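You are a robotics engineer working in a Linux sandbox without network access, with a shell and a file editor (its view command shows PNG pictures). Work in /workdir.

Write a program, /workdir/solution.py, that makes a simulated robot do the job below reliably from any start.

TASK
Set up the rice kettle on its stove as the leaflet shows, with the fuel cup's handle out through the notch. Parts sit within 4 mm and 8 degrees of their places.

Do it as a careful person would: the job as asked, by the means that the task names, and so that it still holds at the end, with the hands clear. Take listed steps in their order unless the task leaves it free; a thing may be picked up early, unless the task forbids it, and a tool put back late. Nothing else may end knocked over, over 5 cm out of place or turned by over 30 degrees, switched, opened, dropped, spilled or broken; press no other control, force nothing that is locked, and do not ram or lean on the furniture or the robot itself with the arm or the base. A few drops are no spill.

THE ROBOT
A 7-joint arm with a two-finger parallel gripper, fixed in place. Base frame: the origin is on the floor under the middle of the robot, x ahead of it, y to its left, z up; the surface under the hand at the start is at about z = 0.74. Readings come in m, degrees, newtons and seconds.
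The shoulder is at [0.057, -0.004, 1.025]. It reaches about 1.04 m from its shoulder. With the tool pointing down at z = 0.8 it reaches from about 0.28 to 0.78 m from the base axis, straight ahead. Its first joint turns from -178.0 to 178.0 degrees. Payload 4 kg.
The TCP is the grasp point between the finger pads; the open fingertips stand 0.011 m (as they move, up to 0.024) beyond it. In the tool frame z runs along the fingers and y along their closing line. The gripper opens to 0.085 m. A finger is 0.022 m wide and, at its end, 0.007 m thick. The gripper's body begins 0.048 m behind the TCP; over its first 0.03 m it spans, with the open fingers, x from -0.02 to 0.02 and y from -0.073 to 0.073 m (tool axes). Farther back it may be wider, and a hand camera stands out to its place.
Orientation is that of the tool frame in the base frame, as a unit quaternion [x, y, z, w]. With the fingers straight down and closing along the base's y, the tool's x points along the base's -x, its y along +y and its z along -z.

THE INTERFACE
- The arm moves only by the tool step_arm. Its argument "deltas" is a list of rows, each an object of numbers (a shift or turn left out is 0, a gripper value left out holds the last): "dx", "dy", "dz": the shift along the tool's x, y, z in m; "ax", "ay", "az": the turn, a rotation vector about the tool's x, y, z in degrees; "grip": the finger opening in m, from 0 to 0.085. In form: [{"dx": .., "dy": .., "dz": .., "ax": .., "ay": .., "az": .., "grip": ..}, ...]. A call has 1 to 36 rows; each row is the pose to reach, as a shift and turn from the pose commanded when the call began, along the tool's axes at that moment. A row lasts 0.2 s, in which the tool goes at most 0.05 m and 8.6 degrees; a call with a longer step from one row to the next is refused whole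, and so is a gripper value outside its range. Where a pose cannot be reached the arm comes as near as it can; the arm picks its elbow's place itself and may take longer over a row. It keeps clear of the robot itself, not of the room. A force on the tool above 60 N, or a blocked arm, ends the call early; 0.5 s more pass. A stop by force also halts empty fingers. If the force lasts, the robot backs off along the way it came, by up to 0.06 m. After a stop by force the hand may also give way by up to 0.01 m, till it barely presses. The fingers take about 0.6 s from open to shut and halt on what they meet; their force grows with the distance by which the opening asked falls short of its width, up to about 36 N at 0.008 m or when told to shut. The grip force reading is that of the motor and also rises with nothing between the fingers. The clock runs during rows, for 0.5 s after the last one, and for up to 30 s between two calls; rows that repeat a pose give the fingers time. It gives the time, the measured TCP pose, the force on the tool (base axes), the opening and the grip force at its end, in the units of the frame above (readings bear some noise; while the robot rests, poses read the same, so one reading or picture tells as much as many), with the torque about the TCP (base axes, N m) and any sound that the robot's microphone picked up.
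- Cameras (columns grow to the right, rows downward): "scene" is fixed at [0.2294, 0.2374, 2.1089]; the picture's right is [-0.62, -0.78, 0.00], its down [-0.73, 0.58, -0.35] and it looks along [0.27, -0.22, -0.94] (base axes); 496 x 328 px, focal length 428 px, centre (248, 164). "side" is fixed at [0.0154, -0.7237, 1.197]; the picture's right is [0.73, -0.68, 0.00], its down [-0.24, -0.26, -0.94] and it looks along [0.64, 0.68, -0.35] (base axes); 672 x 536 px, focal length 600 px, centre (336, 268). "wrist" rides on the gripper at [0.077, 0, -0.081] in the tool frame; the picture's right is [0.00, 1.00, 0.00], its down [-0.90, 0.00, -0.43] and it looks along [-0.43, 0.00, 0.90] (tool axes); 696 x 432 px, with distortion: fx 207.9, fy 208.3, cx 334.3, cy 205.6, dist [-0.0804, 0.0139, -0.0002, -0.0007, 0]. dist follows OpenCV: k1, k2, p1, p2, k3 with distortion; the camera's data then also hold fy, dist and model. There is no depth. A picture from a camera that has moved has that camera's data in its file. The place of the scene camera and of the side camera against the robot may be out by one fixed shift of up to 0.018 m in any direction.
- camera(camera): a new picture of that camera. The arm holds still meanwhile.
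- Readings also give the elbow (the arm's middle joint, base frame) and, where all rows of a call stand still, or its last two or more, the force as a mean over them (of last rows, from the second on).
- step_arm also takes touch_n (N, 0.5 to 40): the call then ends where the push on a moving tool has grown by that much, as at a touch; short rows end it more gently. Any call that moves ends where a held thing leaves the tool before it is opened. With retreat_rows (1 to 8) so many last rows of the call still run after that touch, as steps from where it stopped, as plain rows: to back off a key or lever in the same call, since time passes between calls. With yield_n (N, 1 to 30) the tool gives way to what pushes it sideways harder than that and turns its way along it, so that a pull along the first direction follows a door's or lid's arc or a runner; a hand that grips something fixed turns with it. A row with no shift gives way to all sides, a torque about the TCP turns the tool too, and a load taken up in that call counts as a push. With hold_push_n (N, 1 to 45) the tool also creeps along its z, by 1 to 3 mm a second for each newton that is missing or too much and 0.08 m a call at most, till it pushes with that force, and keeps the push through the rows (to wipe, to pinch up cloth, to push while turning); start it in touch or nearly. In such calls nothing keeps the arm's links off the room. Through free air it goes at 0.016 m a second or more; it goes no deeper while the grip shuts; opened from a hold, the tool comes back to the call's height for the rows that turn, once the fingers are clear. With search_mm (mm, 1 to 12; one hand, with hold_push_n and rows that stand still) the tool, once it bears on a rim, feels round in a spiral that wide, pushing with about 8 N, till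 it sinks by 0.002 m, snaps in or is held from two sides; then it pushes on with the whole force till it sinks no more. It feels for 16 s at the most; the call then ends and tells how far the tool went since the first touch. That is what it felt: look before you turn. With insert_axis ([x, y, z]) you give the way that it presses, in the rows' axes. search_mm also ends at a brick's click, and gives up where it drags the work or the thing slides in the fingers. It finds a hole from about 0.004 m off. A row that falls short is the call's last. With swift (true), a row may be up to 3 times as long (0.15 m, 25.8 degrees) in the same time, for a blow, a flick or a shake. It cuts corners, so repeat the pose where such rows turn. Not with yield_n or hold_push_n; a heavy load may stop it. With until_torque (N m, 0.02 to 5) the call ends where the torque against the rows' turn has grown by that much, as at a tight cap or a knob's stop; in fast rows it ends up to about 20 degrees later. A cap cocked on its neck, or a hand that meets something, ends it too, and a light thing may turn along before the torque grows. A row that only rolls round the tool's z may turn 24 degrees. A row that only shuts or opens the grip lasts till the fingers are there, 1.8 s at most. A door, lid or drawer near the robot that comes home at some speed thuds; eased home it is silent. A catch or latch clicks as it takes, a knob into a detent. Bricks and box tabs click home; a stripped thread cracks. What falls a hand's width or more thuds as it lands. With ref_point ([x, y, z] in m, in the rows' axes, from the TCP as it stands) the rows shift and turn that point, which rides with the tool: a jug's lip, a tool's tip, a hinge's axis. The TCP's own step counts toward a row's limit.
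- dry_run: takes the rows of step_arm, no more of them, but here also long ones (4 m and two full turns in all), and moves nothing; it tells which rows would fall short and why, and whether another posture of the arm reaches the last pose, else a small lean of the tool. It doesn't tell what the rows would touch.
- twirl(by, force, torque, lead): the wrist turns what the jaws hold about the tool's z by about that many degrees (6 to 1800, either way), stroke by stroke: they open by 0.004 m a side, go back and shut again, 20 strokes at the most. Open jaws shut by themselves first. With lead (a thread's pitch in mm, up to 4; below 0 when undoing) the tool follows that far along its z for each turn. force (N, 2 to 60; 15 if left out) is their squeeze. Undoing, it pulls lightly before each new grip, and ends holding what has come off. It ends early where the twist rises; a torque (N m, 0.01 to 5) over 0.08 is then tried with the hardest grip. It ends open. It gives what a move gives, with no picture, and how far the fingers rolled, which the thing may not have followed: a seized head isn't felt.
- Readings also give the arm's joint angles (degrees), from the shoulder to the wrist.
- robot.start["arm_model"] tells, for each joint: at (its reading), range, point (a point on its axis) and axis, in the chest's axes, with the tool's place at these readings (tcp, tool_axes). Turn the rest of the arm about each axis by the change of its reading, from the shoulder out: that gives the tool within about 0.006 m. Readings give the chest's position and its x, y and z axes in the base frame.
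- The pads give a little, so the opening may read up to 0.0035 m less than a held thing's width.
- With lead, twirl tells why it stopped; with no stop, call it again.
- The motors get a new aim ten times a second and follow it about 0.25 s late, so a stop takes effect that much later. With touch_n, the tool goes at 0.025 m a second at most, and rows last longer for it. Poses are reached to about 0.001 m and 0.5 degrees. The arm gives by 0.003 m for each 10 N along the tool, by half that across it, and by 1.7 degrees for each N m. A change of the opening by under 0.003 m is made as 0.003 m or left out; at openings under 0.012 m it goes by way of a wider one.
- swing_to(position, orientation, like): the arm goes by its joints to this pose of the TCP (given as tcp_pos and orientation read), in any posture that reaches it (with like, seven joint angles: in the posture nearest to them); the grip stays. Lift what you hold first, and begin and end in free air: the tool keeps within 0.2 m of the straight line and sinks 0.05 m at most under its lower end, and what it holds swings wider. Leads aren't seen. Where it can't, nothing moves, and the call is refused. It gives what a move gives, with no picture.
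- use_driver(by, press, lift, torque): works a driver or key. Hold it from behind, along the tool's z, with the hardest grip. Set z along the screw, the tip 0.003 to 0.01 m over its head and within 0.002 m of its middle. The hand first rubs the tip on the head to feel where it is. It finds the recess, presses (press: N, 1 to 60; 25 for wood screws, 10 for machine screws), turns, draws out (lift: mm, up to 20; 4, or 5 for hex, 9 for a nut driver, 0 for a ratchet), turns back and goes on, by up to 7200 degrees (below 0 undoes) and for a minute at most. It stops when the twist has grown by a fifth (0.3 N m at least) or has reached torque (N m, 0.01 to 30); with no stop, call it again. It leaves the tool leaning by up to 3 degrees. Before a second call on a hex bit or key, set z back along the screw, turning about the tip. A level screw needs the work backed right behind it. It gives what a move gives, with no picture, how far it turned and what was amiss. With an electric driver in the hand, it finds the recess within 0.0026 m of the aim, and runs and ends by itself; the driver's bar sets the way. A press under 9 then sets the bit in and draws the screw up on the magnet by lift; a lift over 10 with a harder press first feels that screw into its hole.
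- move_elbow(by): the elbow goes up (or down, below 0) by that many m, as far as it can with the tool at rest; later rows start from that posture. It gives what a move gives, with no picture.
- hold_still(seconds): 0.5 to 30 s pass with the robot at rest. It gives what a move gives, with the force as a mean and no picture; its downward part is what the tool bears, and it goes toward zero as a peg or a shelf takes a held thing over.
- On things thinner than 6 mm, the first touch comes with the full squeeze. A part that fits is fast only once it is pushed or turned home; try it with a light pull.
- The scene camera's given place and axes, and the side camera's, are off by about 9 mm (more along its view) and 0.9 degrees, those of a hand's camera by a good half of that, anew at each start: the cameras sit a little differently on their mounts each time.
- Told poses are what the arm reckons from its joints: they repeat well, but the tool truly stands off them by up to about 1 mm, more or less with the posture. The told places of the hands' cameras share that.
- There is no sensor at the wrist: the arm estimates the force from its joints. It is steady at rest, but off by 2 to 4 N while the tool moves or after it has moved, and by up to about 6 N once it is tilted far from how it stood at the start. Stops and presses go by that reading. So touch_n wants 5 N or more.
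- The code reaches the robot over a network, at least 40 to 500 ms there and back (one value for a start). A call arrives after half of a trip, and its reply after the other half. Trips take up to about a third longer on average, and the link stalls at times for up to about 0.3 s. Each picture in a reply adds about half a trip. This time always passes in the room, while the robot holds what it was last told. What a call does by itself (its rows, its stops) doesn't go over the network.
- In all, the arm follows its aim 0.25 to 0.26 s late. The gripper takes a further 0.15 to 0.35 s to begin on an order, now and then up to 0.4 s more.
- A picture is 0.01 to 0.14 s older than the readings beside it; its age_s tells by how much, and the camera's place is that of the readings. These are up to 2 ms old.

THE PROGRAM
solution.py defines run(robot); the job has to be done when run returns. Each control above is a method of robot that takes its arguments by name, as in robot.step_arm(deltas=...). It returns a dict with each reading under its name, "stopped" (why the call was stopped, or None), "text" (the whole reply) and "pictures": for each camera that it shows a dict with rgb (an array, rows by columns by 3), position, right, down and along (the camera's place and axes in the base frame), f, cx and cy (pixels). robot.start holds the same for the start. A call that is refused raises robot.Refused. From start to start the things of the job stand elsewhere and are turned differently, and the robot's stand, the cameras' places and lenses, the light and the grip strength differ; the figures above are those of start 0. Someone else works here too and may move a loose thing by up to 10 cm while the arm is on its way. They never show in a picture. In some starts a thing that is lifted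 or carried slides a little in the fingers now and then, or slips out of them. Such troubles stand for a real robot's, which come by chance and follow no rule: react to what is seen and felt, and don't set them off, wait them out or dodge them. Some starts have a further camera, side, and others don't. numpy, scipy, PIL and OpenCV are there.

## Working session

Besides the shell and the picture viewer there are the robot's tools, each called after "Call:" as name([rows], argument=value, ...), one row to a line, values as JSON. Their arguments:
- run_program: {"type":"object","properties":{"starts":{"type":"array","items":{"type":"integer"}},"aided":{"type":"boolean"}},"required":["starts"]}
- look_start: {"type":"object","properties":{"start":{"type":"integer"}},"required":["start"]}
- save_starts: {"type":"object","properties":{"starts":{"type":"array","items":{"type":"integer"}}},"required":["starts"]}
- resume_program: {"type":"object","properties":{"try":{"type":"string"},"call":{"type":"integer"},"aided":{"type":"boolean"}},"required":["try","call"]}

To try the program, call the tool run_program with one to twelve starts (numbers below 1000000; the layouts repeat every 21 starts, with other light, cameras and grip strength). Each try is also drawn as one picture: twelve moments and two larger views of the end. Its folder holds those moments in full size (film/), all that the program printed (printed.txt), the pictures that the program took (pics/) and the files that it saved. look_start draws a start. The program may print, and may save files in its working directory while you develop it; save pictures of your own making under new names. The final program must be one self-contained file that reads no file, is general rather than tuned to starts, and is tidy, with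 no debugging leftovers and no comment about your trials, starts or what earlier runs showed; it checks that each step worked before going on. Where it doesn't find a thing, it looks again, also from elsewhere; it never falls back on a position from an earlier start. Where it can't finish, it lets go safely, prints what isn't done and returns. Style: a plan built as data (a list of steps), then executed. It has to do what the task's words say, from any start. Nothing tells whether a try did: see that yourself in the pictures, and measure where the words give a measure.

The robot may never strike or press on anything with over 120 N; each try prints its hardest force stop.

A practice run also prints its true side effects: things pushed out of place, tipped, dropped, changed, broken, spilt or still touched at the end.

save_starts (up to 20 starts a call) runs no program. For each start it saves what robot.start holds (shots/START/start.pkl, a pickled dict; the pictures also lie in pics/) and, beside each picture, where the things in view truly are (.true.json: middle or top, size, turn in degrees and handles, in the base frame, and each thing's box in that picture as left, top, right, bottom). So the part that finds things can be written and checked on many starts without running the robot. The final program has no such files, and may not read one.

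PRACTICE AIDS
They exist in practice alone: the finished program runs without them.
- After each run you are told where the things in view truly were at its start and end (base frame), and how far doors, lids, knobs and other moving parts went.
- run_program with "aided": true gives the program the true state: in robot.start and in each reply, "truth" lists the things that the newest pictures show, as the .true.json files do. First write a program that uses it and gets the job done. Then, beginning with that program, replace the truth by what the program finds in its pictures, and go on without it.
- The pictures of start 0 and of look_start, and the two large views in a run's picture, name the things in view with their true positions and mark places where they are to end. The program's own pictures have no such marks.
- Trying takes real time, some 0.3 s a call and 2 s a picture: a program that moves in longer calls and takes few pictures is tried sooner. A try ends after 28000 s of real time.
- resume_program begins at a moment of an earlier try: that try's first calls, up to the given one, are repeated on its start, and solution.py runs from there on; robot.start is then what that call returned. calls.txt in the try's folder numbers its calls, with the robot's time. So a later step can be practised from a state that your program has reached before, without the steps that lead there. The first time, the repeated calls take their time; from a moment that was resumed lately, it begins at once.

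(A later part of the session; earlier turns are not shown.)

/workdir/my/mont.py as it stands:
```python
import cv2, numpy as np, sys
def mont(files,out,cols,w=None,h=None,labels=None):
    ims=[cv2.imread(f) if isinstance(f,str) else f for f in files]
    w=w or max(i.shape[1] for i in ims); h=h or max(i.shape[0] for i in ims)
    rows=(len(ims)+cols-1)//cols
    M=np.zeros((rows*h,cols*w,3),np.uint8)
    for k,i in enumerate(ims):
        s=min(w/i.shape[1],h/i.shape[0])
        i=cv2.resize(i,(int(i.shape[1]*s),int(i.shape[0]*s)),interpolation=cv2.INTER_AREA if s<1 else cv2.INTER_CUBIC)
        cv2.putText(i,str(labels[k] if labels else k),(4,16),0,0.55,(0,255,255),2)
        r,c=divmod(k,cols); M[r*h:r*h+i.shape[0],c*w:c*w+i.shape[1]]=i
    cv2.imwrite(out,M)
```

View /workdir/my/sc1.png

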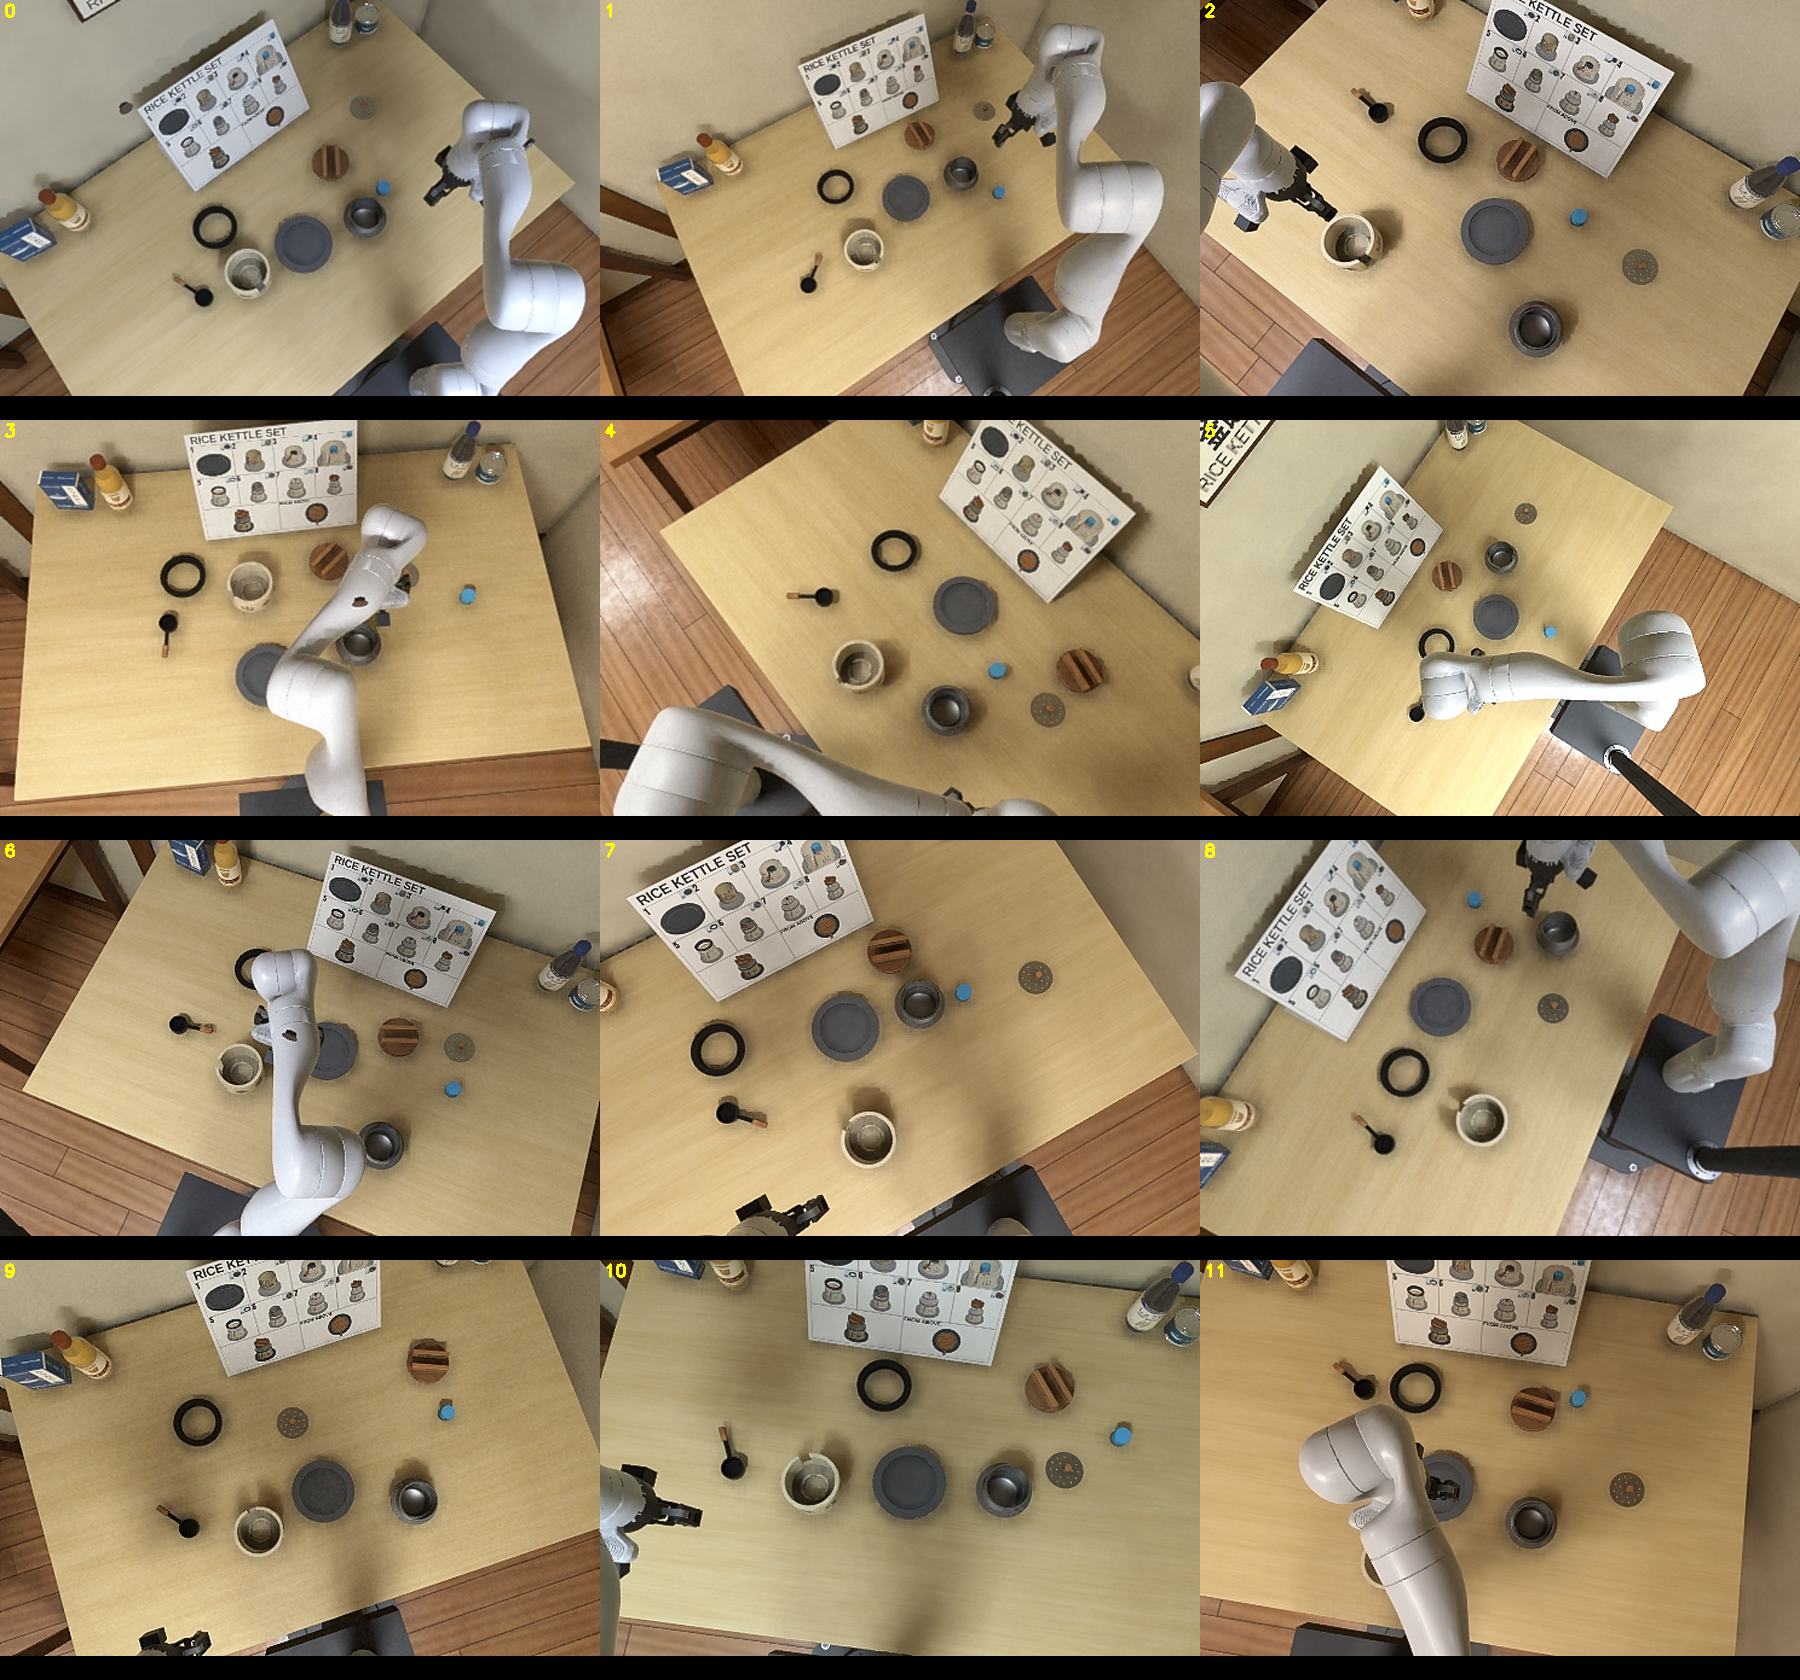

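View /workdir/my/wr1.png

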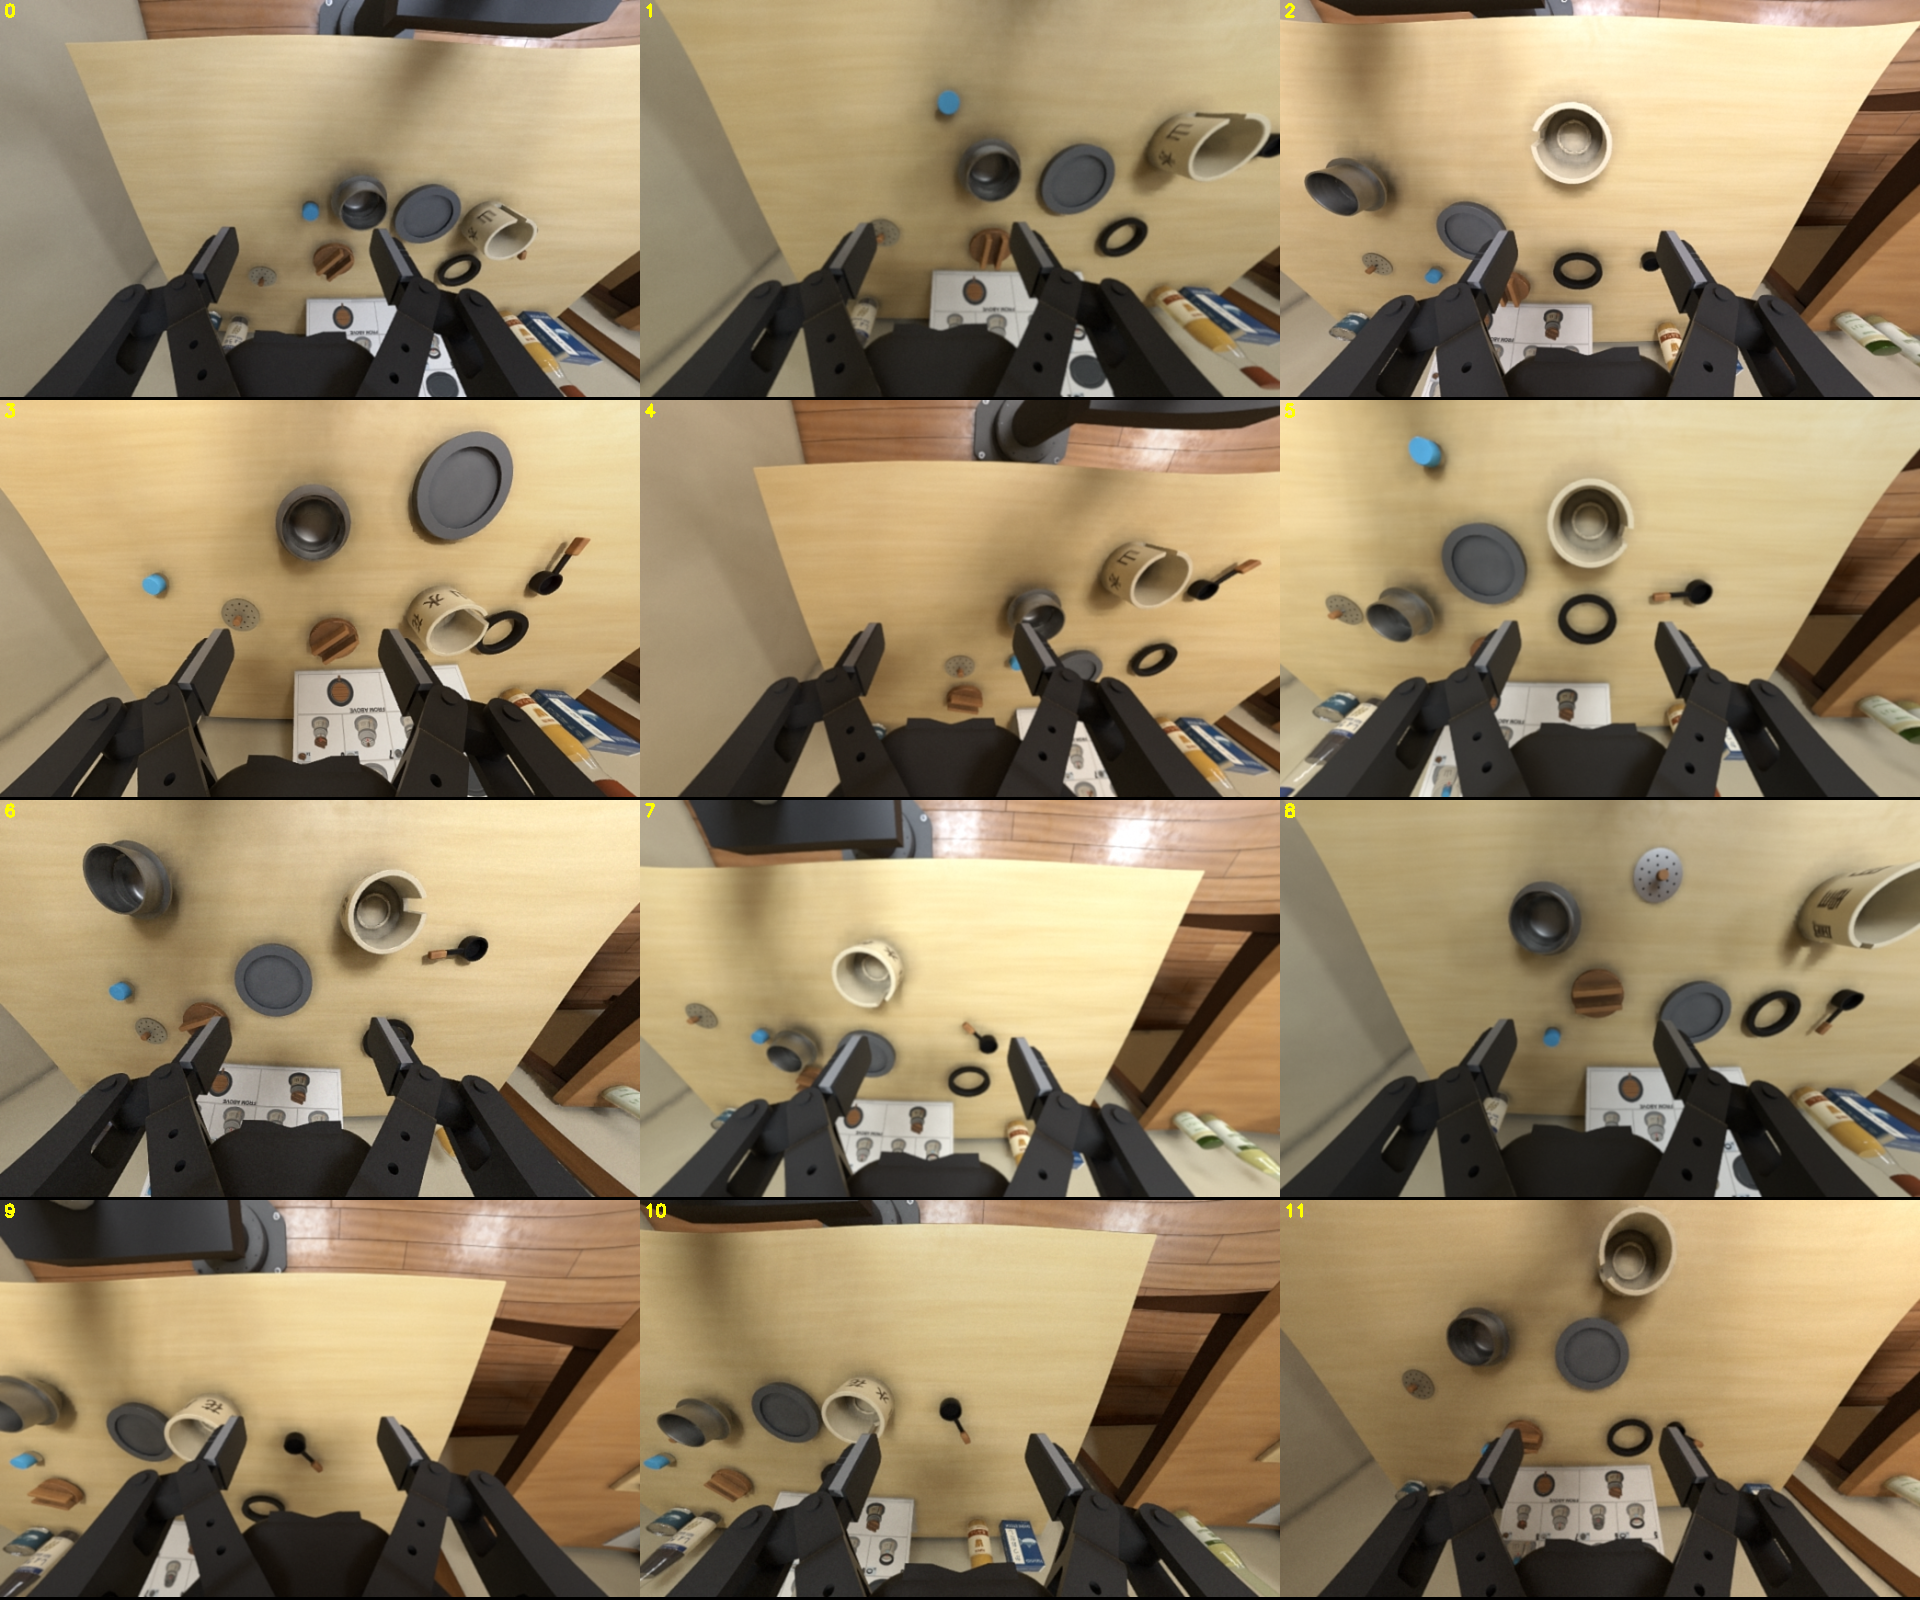

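```bash
cd /workdir && mkdir -p dev && cat > dev/base.py <<'E'
import numpy as np, pickle, time
from scipy.spatial.transform import Rotation as Rot
DOWN=Rot.from_quat([0,1,0,0]).as_matrix()
def Rz(a): return Rot.from_euler('z',a,degrees=True).as_matrix()
def Ry(a): return Rot.from_euler('y',a,degrees=True).as_matrix()
def Rx(a): return Rot.from_euler('x',a,degrees=True).as_matrix()
class A:
    def __init__(s,robot):
        s.r=robot; s.last=robot.start; s.log=[]
    @property
    def p(s): return np.array(s.last['tcp_pos'],float)
    @property
    def R(s): return Rot.from_quat(s.last['orientation']).as_matrix()
    def go(s,p,R,grip=None,step=0.04,**kw):
        p=np.array(p,float)
        while True:
            d=s.R.T@(p-s.p); rv=Rot.from_matrix(s.R.T@R).as_rotvec(degrees=True)
            n=int(max(1,np.ceil(np.linalg.norm(d)/step),np.ceil(np.linalg.norm(rv)/8)))
            rows=[]
            for i in range(1,min(n,34)+1):
                f=i/n; r=dict(zip(('dx','dy','dz','ax','ay','az'),map(float,np.r_[d*f,rv*f])))
                if grip is not None: r['grip']=grip
                rows.append(r)
            rows.append(rows[-1])
            s.last=s.r.step_arm(deltas=rows,**kw)
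            if n<=34 or s.last['stopped']: break
        return s.last
    def snap(s,tag):
        r=s.r.camera(camera='wrist')
        s.log.append(dict(tag=tag,last={k:v for k,v in s.last.items() if k!='pictures'},rep=r))
        return r
    def save(s,name='log.pkl'): pickle.dump(s.log,open(name,'wb'))
E
cat dev/base.py > solution.py; cat >> solution.py <<'E'
def run(robot):
    a=A(robot)
    T={t['name']:t for t in robot.start['truth']} if isinstance(robot.start['truth'],list) else None
    print(type(robot.start['truth']), str(robot.start['truth'])[:600])
    r=a.go([0.5,0,1.05],DOWN); print(r['text']); print(r.keys(), list(r['pictures']))
    r=a.snap('t'); print(r['text']); print(r.keys())
    for y in (-0.1,0.0,0.1):
        r=a.go([0.76,y,0.93],Ry(-35)@DOWN); print(r['tcp_pos'],r['stopped'])
        a.snap('leaf')
    a.go([0.80,-0.1,0.87],Ry(-30)@DOWN); a.snap('leaf')
    a.go([0.6,0,1.0],DOWN)
    print(robot.dry_run(deltas=[dict(dx=-0.3,dz=0.2)]))
    a.save()
E
```

```text
(no output)
```

Call:
run_program(starts=[0], aided=true)

```text
start 0: the program ran to its end; ended at 13 s after 12 calls; force stops 0; side effects: none; picture: runs/002_start0/film.png
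truly, at the start (base frame, m): round stove slab middle [0.535, 0.011, 0.749], turned -85.0 degrees; clay stove middle [0.555, 0.176, 0.78], turned -87.0 degrees; iron fuel cup middle [0.618, 0.315, 0.753], turned 109.0 degrees; blue fuel block middle [0.52, -0.262, 0.755], turned -5.0 degrees; iron stove ring middle [0.723, 0.17, 0.749], turned -60.0 degrees; flanged rice kettle middle [0.484, -0.162, 0.776], turned -173.0 degrees; steamer insert middle [0.754, -0.395, 0.755], turned 27.0 degrees; wooden kettle lid middle [0.673, -0.199, 0.761], turned 142.0 degrees
truly, at the end (base frame, m): round stove slab middle [0.535, 0.011, 0.749], turned -85.0 degrees; clay stove middle [0.555, 0.176, 0.78], turned -87.0 degrees; iron fuel cup middle [0.618, 0.315, 0.753], turned 109.0 degrees; blue fuel block middle [0.52, -0.262, 0.755], turned -5.0 degrees; iron stove ring middle [0.723, 0.17, 0.749], turned -60.0 degrees; flanged rice kettle middle [0.484, -0.162, 0.776], turned -173.0 degrees; steamer insert middle [0.754, -0.395, 0.755], turned 27.0 degrees; wooden kettle lid middle [0.673, -0.199, 0.761], turned 142.0 degrees; leaflet middle [0.946, -0.056, 0.873], turned -89.0 degrees
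0.5, 0.0002, 1.0506]
orientation: [0.0, 1.0, -0.001, 0.0]
wrist_force: [-0.2, -0.5, 0.2]
ft_torque: [0.18, -0.07, -0.08]
width: 0.0851
gripper_force: 0.1
joint angles: [10.3, 18.3, 14.6, 83.9, -4.6, 78.4, -175.4]
elbow: [0.193, 0.0181, 1.4242]
joints allow a turn about the tool's z of: [0.0, -360.0]
chest position: [-0.0, -0.0001, 1.0249]
chest axes: [[1.0, 0.0001, 0.0], [-0.0001, 1.0, 0.0], [0.0, 0.0, 1.0]]
dict_keys(['stopped', 'text', 'time', 'tcp_pos', 'orientation', 'wrist_force', 'ft_torque', 'width', 'gripper_force', 'joint angles', 'elbow', "joints allow a turn about the tool's z of", 'chest position', 'chest axes', 'truth', 'pictures']) []
taken
dict_keys(['stopped', 'text', 'taken', 'truth', 'pictures'])
[0.7598, -0.1007, 0.9294] None
[0.7598, 0.0009, 0.9297] None
[0.7599, 0.0998, 0.9303] None
{'stopped': None, 'text': 'would fall short: row 1 (row 1: joint 7 at its end (1 is at the shoulder); short by 0.152 m and 0.0 degrees; no clear posture reaches the last pose from here)', 'would fall short': 'row 1 (row 1: joint 7 at its end (1 is at the shoulder); short by 0.152 m and 0.0 degrees; no clear posture reaches the last pose from here)', 'truth': [{'name': 'round stove slab', 'centre': [0.535, 0.011, 0.749], 'size': [0.156, 0.156, 0.019], 'yaw': -85.0, 'tilt': 0, 'foot_top_z': [0.74, 0.759]}, {'name': 'clay stove', 'centre': [0.555, 0.176, 0.78], 'size': [0.116, 0.116, 0.08], 'yaw': -87.0, 'tilt': 0, 'foot_top_z': [0.74, 0.82]}, {'name': 'iron fuel cup', 'centre': [0.618, 0.315, 0.753], 'size': [0.048, 0.118, 0.027], 'yaw': 109.0, 'tilt': 0, 'foot_top_z': [0.74, 0.767]}, {'name': 'blue fuel block', 'centre': [0.52, -0.262, 0.755], 'size': [0.036, 0.036, 0.03], 'yaw': -5.0, 'tilt': 0, 'foot_top_z': [0.74, 0.77]}, {'name': 'iron stove ring', 'centre': [0.723, 0.17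, 0.749], 'size': [0.12, 0.12, 0.018], 'yaw': -60.0, 'tilt': 0, 'foot_top_z': [0.74, 0.758]}, {'name': 'flanged rice kettle', 'centre': [0.484, -0.162, 0.776], 'size': [0.116, 0.116, 0.072], 'yaw': -173.0, 'tilt': 0, 'foot_top_z': [0.74, 0.812]}, {'name': 'steamer insert', 'centre': [0.754, -0.395, 0.755], 'size': [0.082, 0.082, 0.03], 'yaw': 27.0, 'tilt': 0, 'foot_top_z': [0.74, 0.77]}, {'name': 'wooden kettle lid', 'centre': [0.673, -0.199, 0.761], 'size': [0.106, 0.106, 0.042], 'yaw': 142.0, 'tilt': 0, 'foot_top_z': [0.74, 0.782]}, {'name': 'leaflet', 'centre': [0.946, -0.056, 0.873], 'size': [0.42, 0.193, 0.265], 'yaw': -89.0, 'tilt': 0, 'foot_top_z': [0.74, 1.005]}], 'pictures': {}}
```

```bash
cd /workdir && ls -R runs/002_start0 | head -40; cat runs/002_start0/calls.txt; head -c 900 runs/002_start0/printed.txt; cat runs/002_start0/pics/*4*wrist.json
```

```text
runs/002_start0:
calls.txt
film
film.png
log.pkl
pics
printed.txt
solution.py

runs/002_start0/film:
00_0s.png
01_0s.png
02_5s.png
03_5s.png
04_5s.png
05_5s.png
06_11s.png
07_11s.png
08_11s.png
09_11s.png
10_13s.png
11_13s.png

runs/002_start0/pics:
000_scene.json
000_scene.png
000_side.json
000_side.png
000_wrist.json
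000_wrist.png
002_wrist.json
002_wrist.png
005_wrist.json
005_wrist.png
007_wrist.json
007_wrist.png
009_wrist.json
009_wrist.png
012_wrist.json
012_wrist.png
1 2.5 s step_arm
2 2.5 s camera
3 5.0 s step_arm
4 5.1 s camera
5 6.8 s step_arm
6 6.9 s camera
7 8.5 s step_arm
8 8.6 s camera
9 10.8 s step_arm
10 10.9 s camera
11 13.2 s step_arm
12 13.3 s dry_run
<class 'list'> [{'name': 'round stove slab', 'centre': [0.535, 0.011, 0.749], 'size': [0.156, 0.156, 0.019], 'yaw': -85.0, 'tilt': 0, 'foot_top_z': [0.74, 0.759]}, {'name': 'clay stove', 'centre': [0.555, 0.176, 0.78], 'size': [0.116, 0.116, 0.08], 'yaw': -87.0, 'tilt': 0, 'foot_top_z': [0.74, 0.82]}, {'name': 'iron fuel cup', 'centre': [0.618, 0.315, 0.753], 'size': [0.048, 0.118, 0.027], 'yaw': 109.0, 'tilt': 0, 'foot_top_z': [0.74, 0.767]}, {'name': 'blue fuel block', 'centre': [0.52, -0.262, 0.755], 'size': [0.036, 0.036, 0.03], 'yaw': -5.0, 'tilt': 0, 'foot_top_z': [0.74, 0.77]}, {'name': 'iron stove ri
time: 2.5
tcp_pos: [0.5, 0.0002, 1.0506]
orientation: [0.0, 1.0, -0.001, 0.0]
wrist_force: [-0.2, -0.5, 0.2]
ft_torque: [0.18, -0.07, -0.08]
width: 0.0851
gripper_force: 0.1
joint angles: [10.3, 18.3, 14.6, 83.9, -4.6, 78.4, -175.4]
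elbow: [0.193, 0.0181, 1.4242]
joints allow a turn cat: 'runs/002_start0/pics/*4*wrist.json': No such file or directory
```

```bash
cd /workdir && cat runs/002_start0/pics/002_wrist.json; cd my; python3 -c "
from mont import *
mont([f'../runs/002_start0/pics/{k}_wrist.png' for k in ('002','005','007','012')],'a.png',2)
"; python3 -c "
import pickle
L=pickle.load(open('../runs/002_start0/log.pkl','rb'))
for l in L: print(l['last']['tcp_pos'],l['last']['orientation'],l['last']['joint angles'],l['rep']['text'],l['rep']['taken'], l['rep']['pictures'].keys())
"
```

```text
{"position": [0.423, 0.0, 1.1314], "right": [-0.0011, 1.0, 0.0002], "down": [0.9032, 0.0009, 0.4293], "along": [0.4293, 0.0007, -0.9032], "f": 207.9, "cx": 334.3, "cy": 205.6, "fy": 208.3, "dist": [-0.0804, 0.0139, -0.0002, -0.0007, 0], "model": "radial", "age_s": 0.048}[0.5, 0.0002, 1.0506] [0.0, 1.0, -0.001, 0.0] [10.3, 18.3, 14.6, 83.9, -4.6, 78.4, -175.4] taken  dict_keys(['wrist'])
[0.7598, -0.1007, 0.9294] [0.001, 0.954, 0.0, 0.299] [-8.6, 39.2, 4.1, 82.9, -21.2, 25.0, -152.5] taken  dict_keys(['wrist'])
[0.7598, 0.0009, 0.9297] [0.0, 0.953, -0.001, 0.302] [9.3, 38.4, 15.5, 86.0, -24.8, 22.9, -160.0] taken  dict_keys(['wrist'])
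[0.7599, 0.0998, 0.9303] [-0.001, 0.953, 0.002, 0.302] [30.3, 42.1, 34.6, 84.2, -38.3, 27.5, -160.8] taken  dict_keys(['wrist'])
[0.7996, -0.1, 0.8703] [0.0, 0.966, 0.0, 0.258] [2.8, 51.3, 25.6, 70.9, -42.6, 36.7, -141.9] taken  dict_keys(['wrist'])
```

View /workdir/my/a.png

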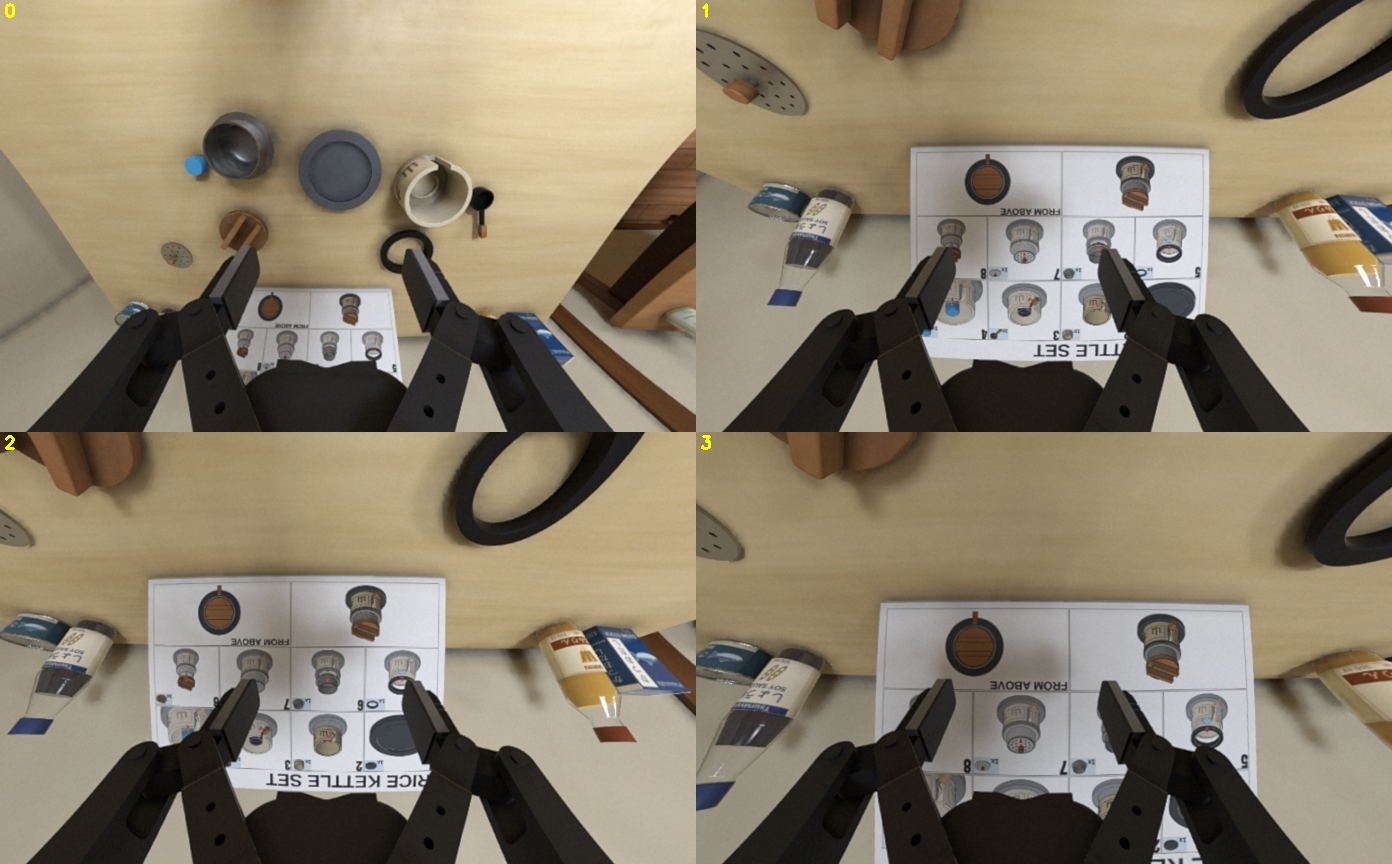

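```bash
cd /workdir && cat > dev/base.py <<'E'
import numpy as np, pickle, time
from scipy.spatial.transform import Rotation as Rot
DOWN=Rot.from_quat([0,1,0,0]).as_matrix()
def Rz(a): return Rot.from_euler('z',a,degrees=True).as_matrix()
def Ry(a): return Rot.from_euler('y',a,degrees=True).as_matrix()
def Rx(a): return Rot.from_euler('x',a,degrees=True).as_matrix()
def az(p): return np.degrees(np.arctan2(p[1],p[0]-0.06))
def split(R):
    z=R[:,2]; ax=np.cross([0,0,-1],z); s=np.linalg.norm(ax)
    tv=ax/s*np.degrees(np.arctan2(s,-z[2])) if s>1e-9 else np.zeros(3)
    Y=Rot.from_rotvec(-tv,degrees=True).as_matrix()@R@DOWN.T
    return np.degrees(np.arctan2(Y[1,0],Y[0,0])),tv
def join(yaw,tv): return Rot.from_rotvec(tv,degrees=True).as_matrix()@Rz(yaw)@DOWN
class A:
    def __init__(s,robot):
        s.r=robot; s.last=robot.start; s.log=[]
    @property
    def p(s): return np.array(s.last['tcp_pos'],float)
    @property
    def R(s): return Rot.from_quat(s.last['orientation']).as_matrix()
    def go(s,p,R,grip=None,step=0.04,**kw):
        p=np.array(p,float)
        while True:
            y0,t0=split(s.R); y1,t1=split(R)
            u=s.last['joint angles'][6]+180+az(s.p); y0+=360*round((u-y0)/360)
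            y1+=360*round((180+az(p)-y1)/360)
            n=int(max(1,np.ceil(np.linalg.norm(p-s.p)/step),np.ceil((abs(y1-y0)+np.linalg.norm(t1-t0))/8)))
            rows=[]
            for i in range(1,min(n,34)+1):
                f=i/n; d=s.R.T@(p-s.p)*f; rv=Rot.from_matrix(s.R.T@join(y0+f*(y1-y0),t0+f*(t1-t0))).as_rotvec(degrees=True)
                r=dict(zip(('dx','dy','dz','ax','ay','az'),map(float,np.r_[d,rv])))
                if grip is not None: r['grip']=grip
                rows.append(r)
            rows.append(rows[-1])
            s.last=s.r.step_arm(deltas=rows,**kw)
            if n<=34 or s.last['stopped']: break
        if s.last['stopped'] or np.linalg.norm(s.p-p)>0.003: print('!!',p,s.last['text'])
        return s.last
    def snap(s,tag,cam='wrist'):
        r=s.r.camera(camera=cam)
        s.log.append(dict(tag=tag,last={k:v for k,v in s.last.items() if k!='pictures'},pic=r['pictures'][cam],truth=r.get('truth')))
        return r
    def view(s,target,yaw,dist,elev,tag,off=12):
        # camera looks at target from elevation elev (90 = from above); target sits 'off' degrees above picture centre
        d=Rz(yaw)@np.array([np.cos(np.radians(elev)),0,-np.sin(np.radians(elev))])
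        R=Rz(yaw)@Ry(-((90-elev)+off-25.4))@DOWN
        p=np.array(target)-d*dist-R@np.array([0.077,0,-0.081])
        s.go(p,R); s.snap(tag)
    def save(s,name='log.pkl'): pickle.dump(s.log,open(name,'wb'))
E
cat dev/base.py > solution.py; cat >> solution.py <<'E'
def run(robot):
    a=A(robot)
    a.go([0.5,-0.1,1.05],Rz(60)@DOWN); r=a.snap('t')
    T={t['name'].split()[-1]:t for t in r['truth']}
    print(T.keys())
    for n,d in (('slab',0.22),('stove',0.19),('cup',0.17),('ring',0.19),('kettle',0.18),('block',0.17),('lid',0.18)):
        c=np.array(T[n]['centre']); c[2]=T[n]['foot_top_z'][1]
        for yaw in (60,150,240,320) if n not in('ring',) else (45,100,280,340):
            a.view(c,yaw+az(c),d,90,n,off=20)
        a.go(a.p+[0,0,0.08],a.R)
    print(a.last['text'])
    a.save()
E
```

```text
(no output)
```

Call:
run_program(starts=[0], aided=true)

```text
start 0: the program ran to its end; ended at 137 s after 68 calls; force stops 0; side effects: none; picture: runs/003_start0/film.png
truly, at the start (base frame, m): round stove slab middle [0.535, 0.011, 0.749], turned -85.0 degrees; clay stove middle [0.555, 0.176, 0.78], turned -87.0 degrees; iron fuel cup middle [0.618, 0.315, 0.753], turned 109.0 degrees; blue fuel block middle [0.52, -0.262, 0.755], turned -5.0 degrees; iron stove ring middle [0.723, 0.17, 0.749], turned -60.0 degrees; flanged rice kettle middle [0.484, -0.162, 0.776], turned -173.0 degrees; steamer insert middle [0.754, -0.395, 0.755], turned 27.0 degrees; wooden kettle lid middle [0.673, -0.199, 0.761], turned 142.0 degrees
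truly, at the end (base frame, m): round stove slab middle [0.535, 0.011, 0.749], turned -85.0 degrees; clay stove middle [0.555, 0.176, 0.78], turned -87.0 degrees; iron fuel cup middle [0.618, 0.315, 0.753], turned 109.0 degrees; blue fuel block middle [0.52, -0.262, 0.755], turned -5.0 degrees; iron stove ring middle [0.723, 0.17, 0.749], turned -60.0 degrees; flanged rice kettle middle [0.484, -0.162, 0.776], turned -173.0 degrees; steamer insert middle [0.754, -0.395, 0.755], turned 27.0 degrees; wooden kettle lid middle [0.673, -0.199, 0.761], turned 142.0 degrees; leaflet middle [0.946, -0.056, 0.873], turned -89.0 degrees; soy sauce bottle middle [0.989, -0.5, 0.845], turned -104.0 degrees; mackerel tin middle [0.977, -0.6, 0.766], turned -85.0 degrees
position: [-0.0, -0.0001, 1.0249]
chest axes: [[1.0, 0.0, 0.0], [0.0, 1.0, 0.0], [0.0, 0.0, 1.0]]
!! [0.79170383 0.16324101 0.86011314] time: 74.6
tcp_pos: [0.7597, 0.1222, 0.8599]
orientation: [0.415, 0.909, 0.022, -0.035]
wrist_force: [-0.2, -0.8, -0.5]
ft_torque: [0.1, 0.06, -0.15]
width: 0.0851
gripper_force: 0.1
joint angles: [8.3, 79.9, -101.3, 1.9, 96.5, 102.3, 119.7]
elbow: [0.4711, 0.0471, 1.1052]
out of reach, approached as far as the arm can: row 3 (row 3: joint 4 at its end (1 is at the shoulder); short by 0.006 m and 3.0 degrees)
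joints allow a turn about the tool's z of: [290.0, -50.0]
chest position: [-0.0, -0.0001, 1.0249]
chest axes: [[1.0, 0.0, 0.0], [0.0, 1.0, 0.0], [0.0, 0.0, 1.0]]
!! [0.7597 0.1222 0.9399] time: 76.8
tcp_pos: [0.7575, 0.1219, 0.8798]
orientation: [0.415, 0.909, 0.022, -0.031]
wrist_force: [-1.0, 0.0, -2.1]
ft_torque: [-0.05, -0.04, -0.27]
width: 0.0851
gripper_force: 0.1
joint angles: [8.5, 78.3, -100.7, 1.8, 96.1, 103.5, 119.6]
elbow: [0.4679, 0.048, 1.1169]
out of reach, approached as far as the arm can: row 1 (row 1: joint 4 at its end (1 is at the shoulder); short by 0.021 m and 0.0 degrees)
joints allow a turn about the tool's z of: [290.0, -60.0]
chest position: [-0.0, -0.0001, 1.0249]
chest axes: [[1.0, 0.0, 0.0], [0.0, 1.0, 0.0], [0.0, 0.0, 1.0]]
!! [ 0.708  -0.2568  0.9538] time: 137.2
tcp_pos: [0.708, -0.2569, 0.8741]
orientation: [0.484, 0.874, 0.023, -0.037]
wrist_force: [-0.8, 0.0, -1.1]
ft_torque: [0.02, -0.17, -0.25]
width: 0.0851
gripper_force: 0.0
joint angles: [-23.0, 78.4, -73.1, 1.4, 69.5, 105.0, 142.9]
elbow: [0.4348, -0.1689, 1.1149]
out of reach, approached as far as the arm can: row 1 (row 1: joint 4 at its end (1 is at the shoulder); short by 0.041 m and 0.0 degrees)
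joints allow a turn about the tool's z of: [310.0, -30.0]
chest position: [-0.0, -0.0001, 1.0249]
chest axes: [[1.0, 0.0, 0.0], [0.0, 1.0, 0.0], [0.0, 0.0, 1.0]]
time: 137.2
tcp_pos: [0.708, -0.2569, 0.8741]
orientation: [0.484, 0.874, 0.023, -0.037]
wrist_force: [-0.8, 0.0, -1.1]
ft_torque: [0.02, -0.17, -0.25]
width: 0.0851
gripper_force: 0.0
joint angles: [-23.0, 78.4, -73.1, 1.4, 69.5, 105.0, 142.9]
elbow: [0.4348, -0.1689, 1.1149]
out of reach, approached as far as the arm can: row 1 (row 1: joint 4 at its end (1 is at the shoulder); short by 0.041 m and 0.0 degrees)
joints allow a turn about the tool's z of: [310.0, -30.0]
chest position: [-0.0, -0.0001, 1.0249]
chest axes: [[1.0, 0.0, 0.0], [0.0, 1.0, 0.0], [0.0, 0.0, 1.0]]
```

```bash
cd /workdir/my; cat >> mont.py <<'E'
import pickle
def load(run): return pickle.load(open(f'/workdir/runs/{run}/log.pkl','rb'))
def bgr(l): return l['pic']['rgb'][:,:,::-1].copy()
E
python3 -c "
from mont import *
L=load('003_start0')
for l in L: print(l['tag'],l['last']['joint angles'],l['last']['elbow'][2])
def crop(l): return bgr(l)[20:240,214:454]
mont([crop(l) for l in L[1:13]],'a.png',4,480,440,labels=list(range(1,13)))
mont([crop(l) for l in L[13:29]],'b.png',4,400,366,labels=list(range(13,29)))
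"
```

```text
t [-17.3, 20.0, -6.3, 81.3, 2.1, 78.6, -108.8] 1.4198
slab [6.5, 38.4, -6.7, 81.8, 9.4, 64.0, -135.0] 1.355
slab [-15.1, 26.5, -32.1, 109.2, 24.2, 46.4, -59.1] 1.403
slab [-47.5, 42.3, -60.9, 100.9, 37.8, 57.9, 35.2] 1.34
slab [-35.8, 61.0, -72.6, 75.2, 52.2, 84.5, 109.4] 1.2342
stove [21.6, 43.4, -12.7, 66.4, 13.0, 74.9, -135.5] 1.3311
stove [0.5, 31.0, -37.9, 96.8, 26.7, 56.8, -58.6] 1.3869
stove [-25.7, 46.1, -64.4, 88.9, 39.9, 68.0, 35.4] 1.3211
stove [-10.8, 63.4, -73.5, 58.6, 54.1, 93.4, 115.0] 1.2189
cup [30.9, 67.1, -23.6, 31.9, 25.7, 87.0, -133.8] 1.191
cup [12.5, 52.3, -43.8, 77.0, 42.4, 62.8, -63.4] 1.2861
cup [-4.1, 65.1, -65.4, 66.4, 53.5, 75.5, 36.4] 1.207
cup [20.4, 78.5, -67.1, 11.6, 61.9, 100.8, 138.0] 1.115
ring [23.6, 78.2, -97.3, 1.2, 95.8, 105.1, 60.5] 1.1169
ring [6.9, 81.0, -98.0, 39.0, 95.4, 104.2, -111.2] 1.0971
ring [-1.6, 80.9, -99.6, 21.5, 90.3, 102.0, 93.1] 1.097
ring [8.3, 79.9, -101.3, 1.9, 96.5, 102.3, 119.7] 1.1052
kettle [-46.0, 56.2, -73.1, 84.0, 54.7, 85.1, -170.4] 1.2638
kettle [-62.3, 58.4, -93.8, 111.4, 64.7, 82.8, -99.3] 1.2511
kettle [-74.6, 74.9, -106.8, 103.8, 70.5, 96.8, 5.5] 1.1398
kettle [-61.2, 72.7, -96.3, 79.1, 68.3, 99.9, 98.2] 1.156
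block [-35.1, 50.2, -27.5, 71.2, 26.5, 68.0, -144.9] 1.297
block [-54.9, 43.2, -50.7, 100.9, 46.0, 54.5, -75.0] 1.335
block [-76.8, 60.0, -73.3, 92.8, 57.1, 69.0, 23.7] 1.24
block [-61.5, 72.6, -80.5, 63.3, 65.4, 91.7, 110.3] 1.1572
lid [-17.7, 69.5, -38.5, 25.0, 39.4, 94.2, -135.6] 1.1761
lid [-39.7, 56.1, -58.2, 74.8, 52.7, 72.0, -68.3] 1.264
lid [-52.4, 68.2, -76.1, 63.7, 61.1, 83.4, 33.9] 1.1869
lid [-22.9, 78.4, -73.1, 1.3, 69.5, 105.1, 143.0] 1.1149
```

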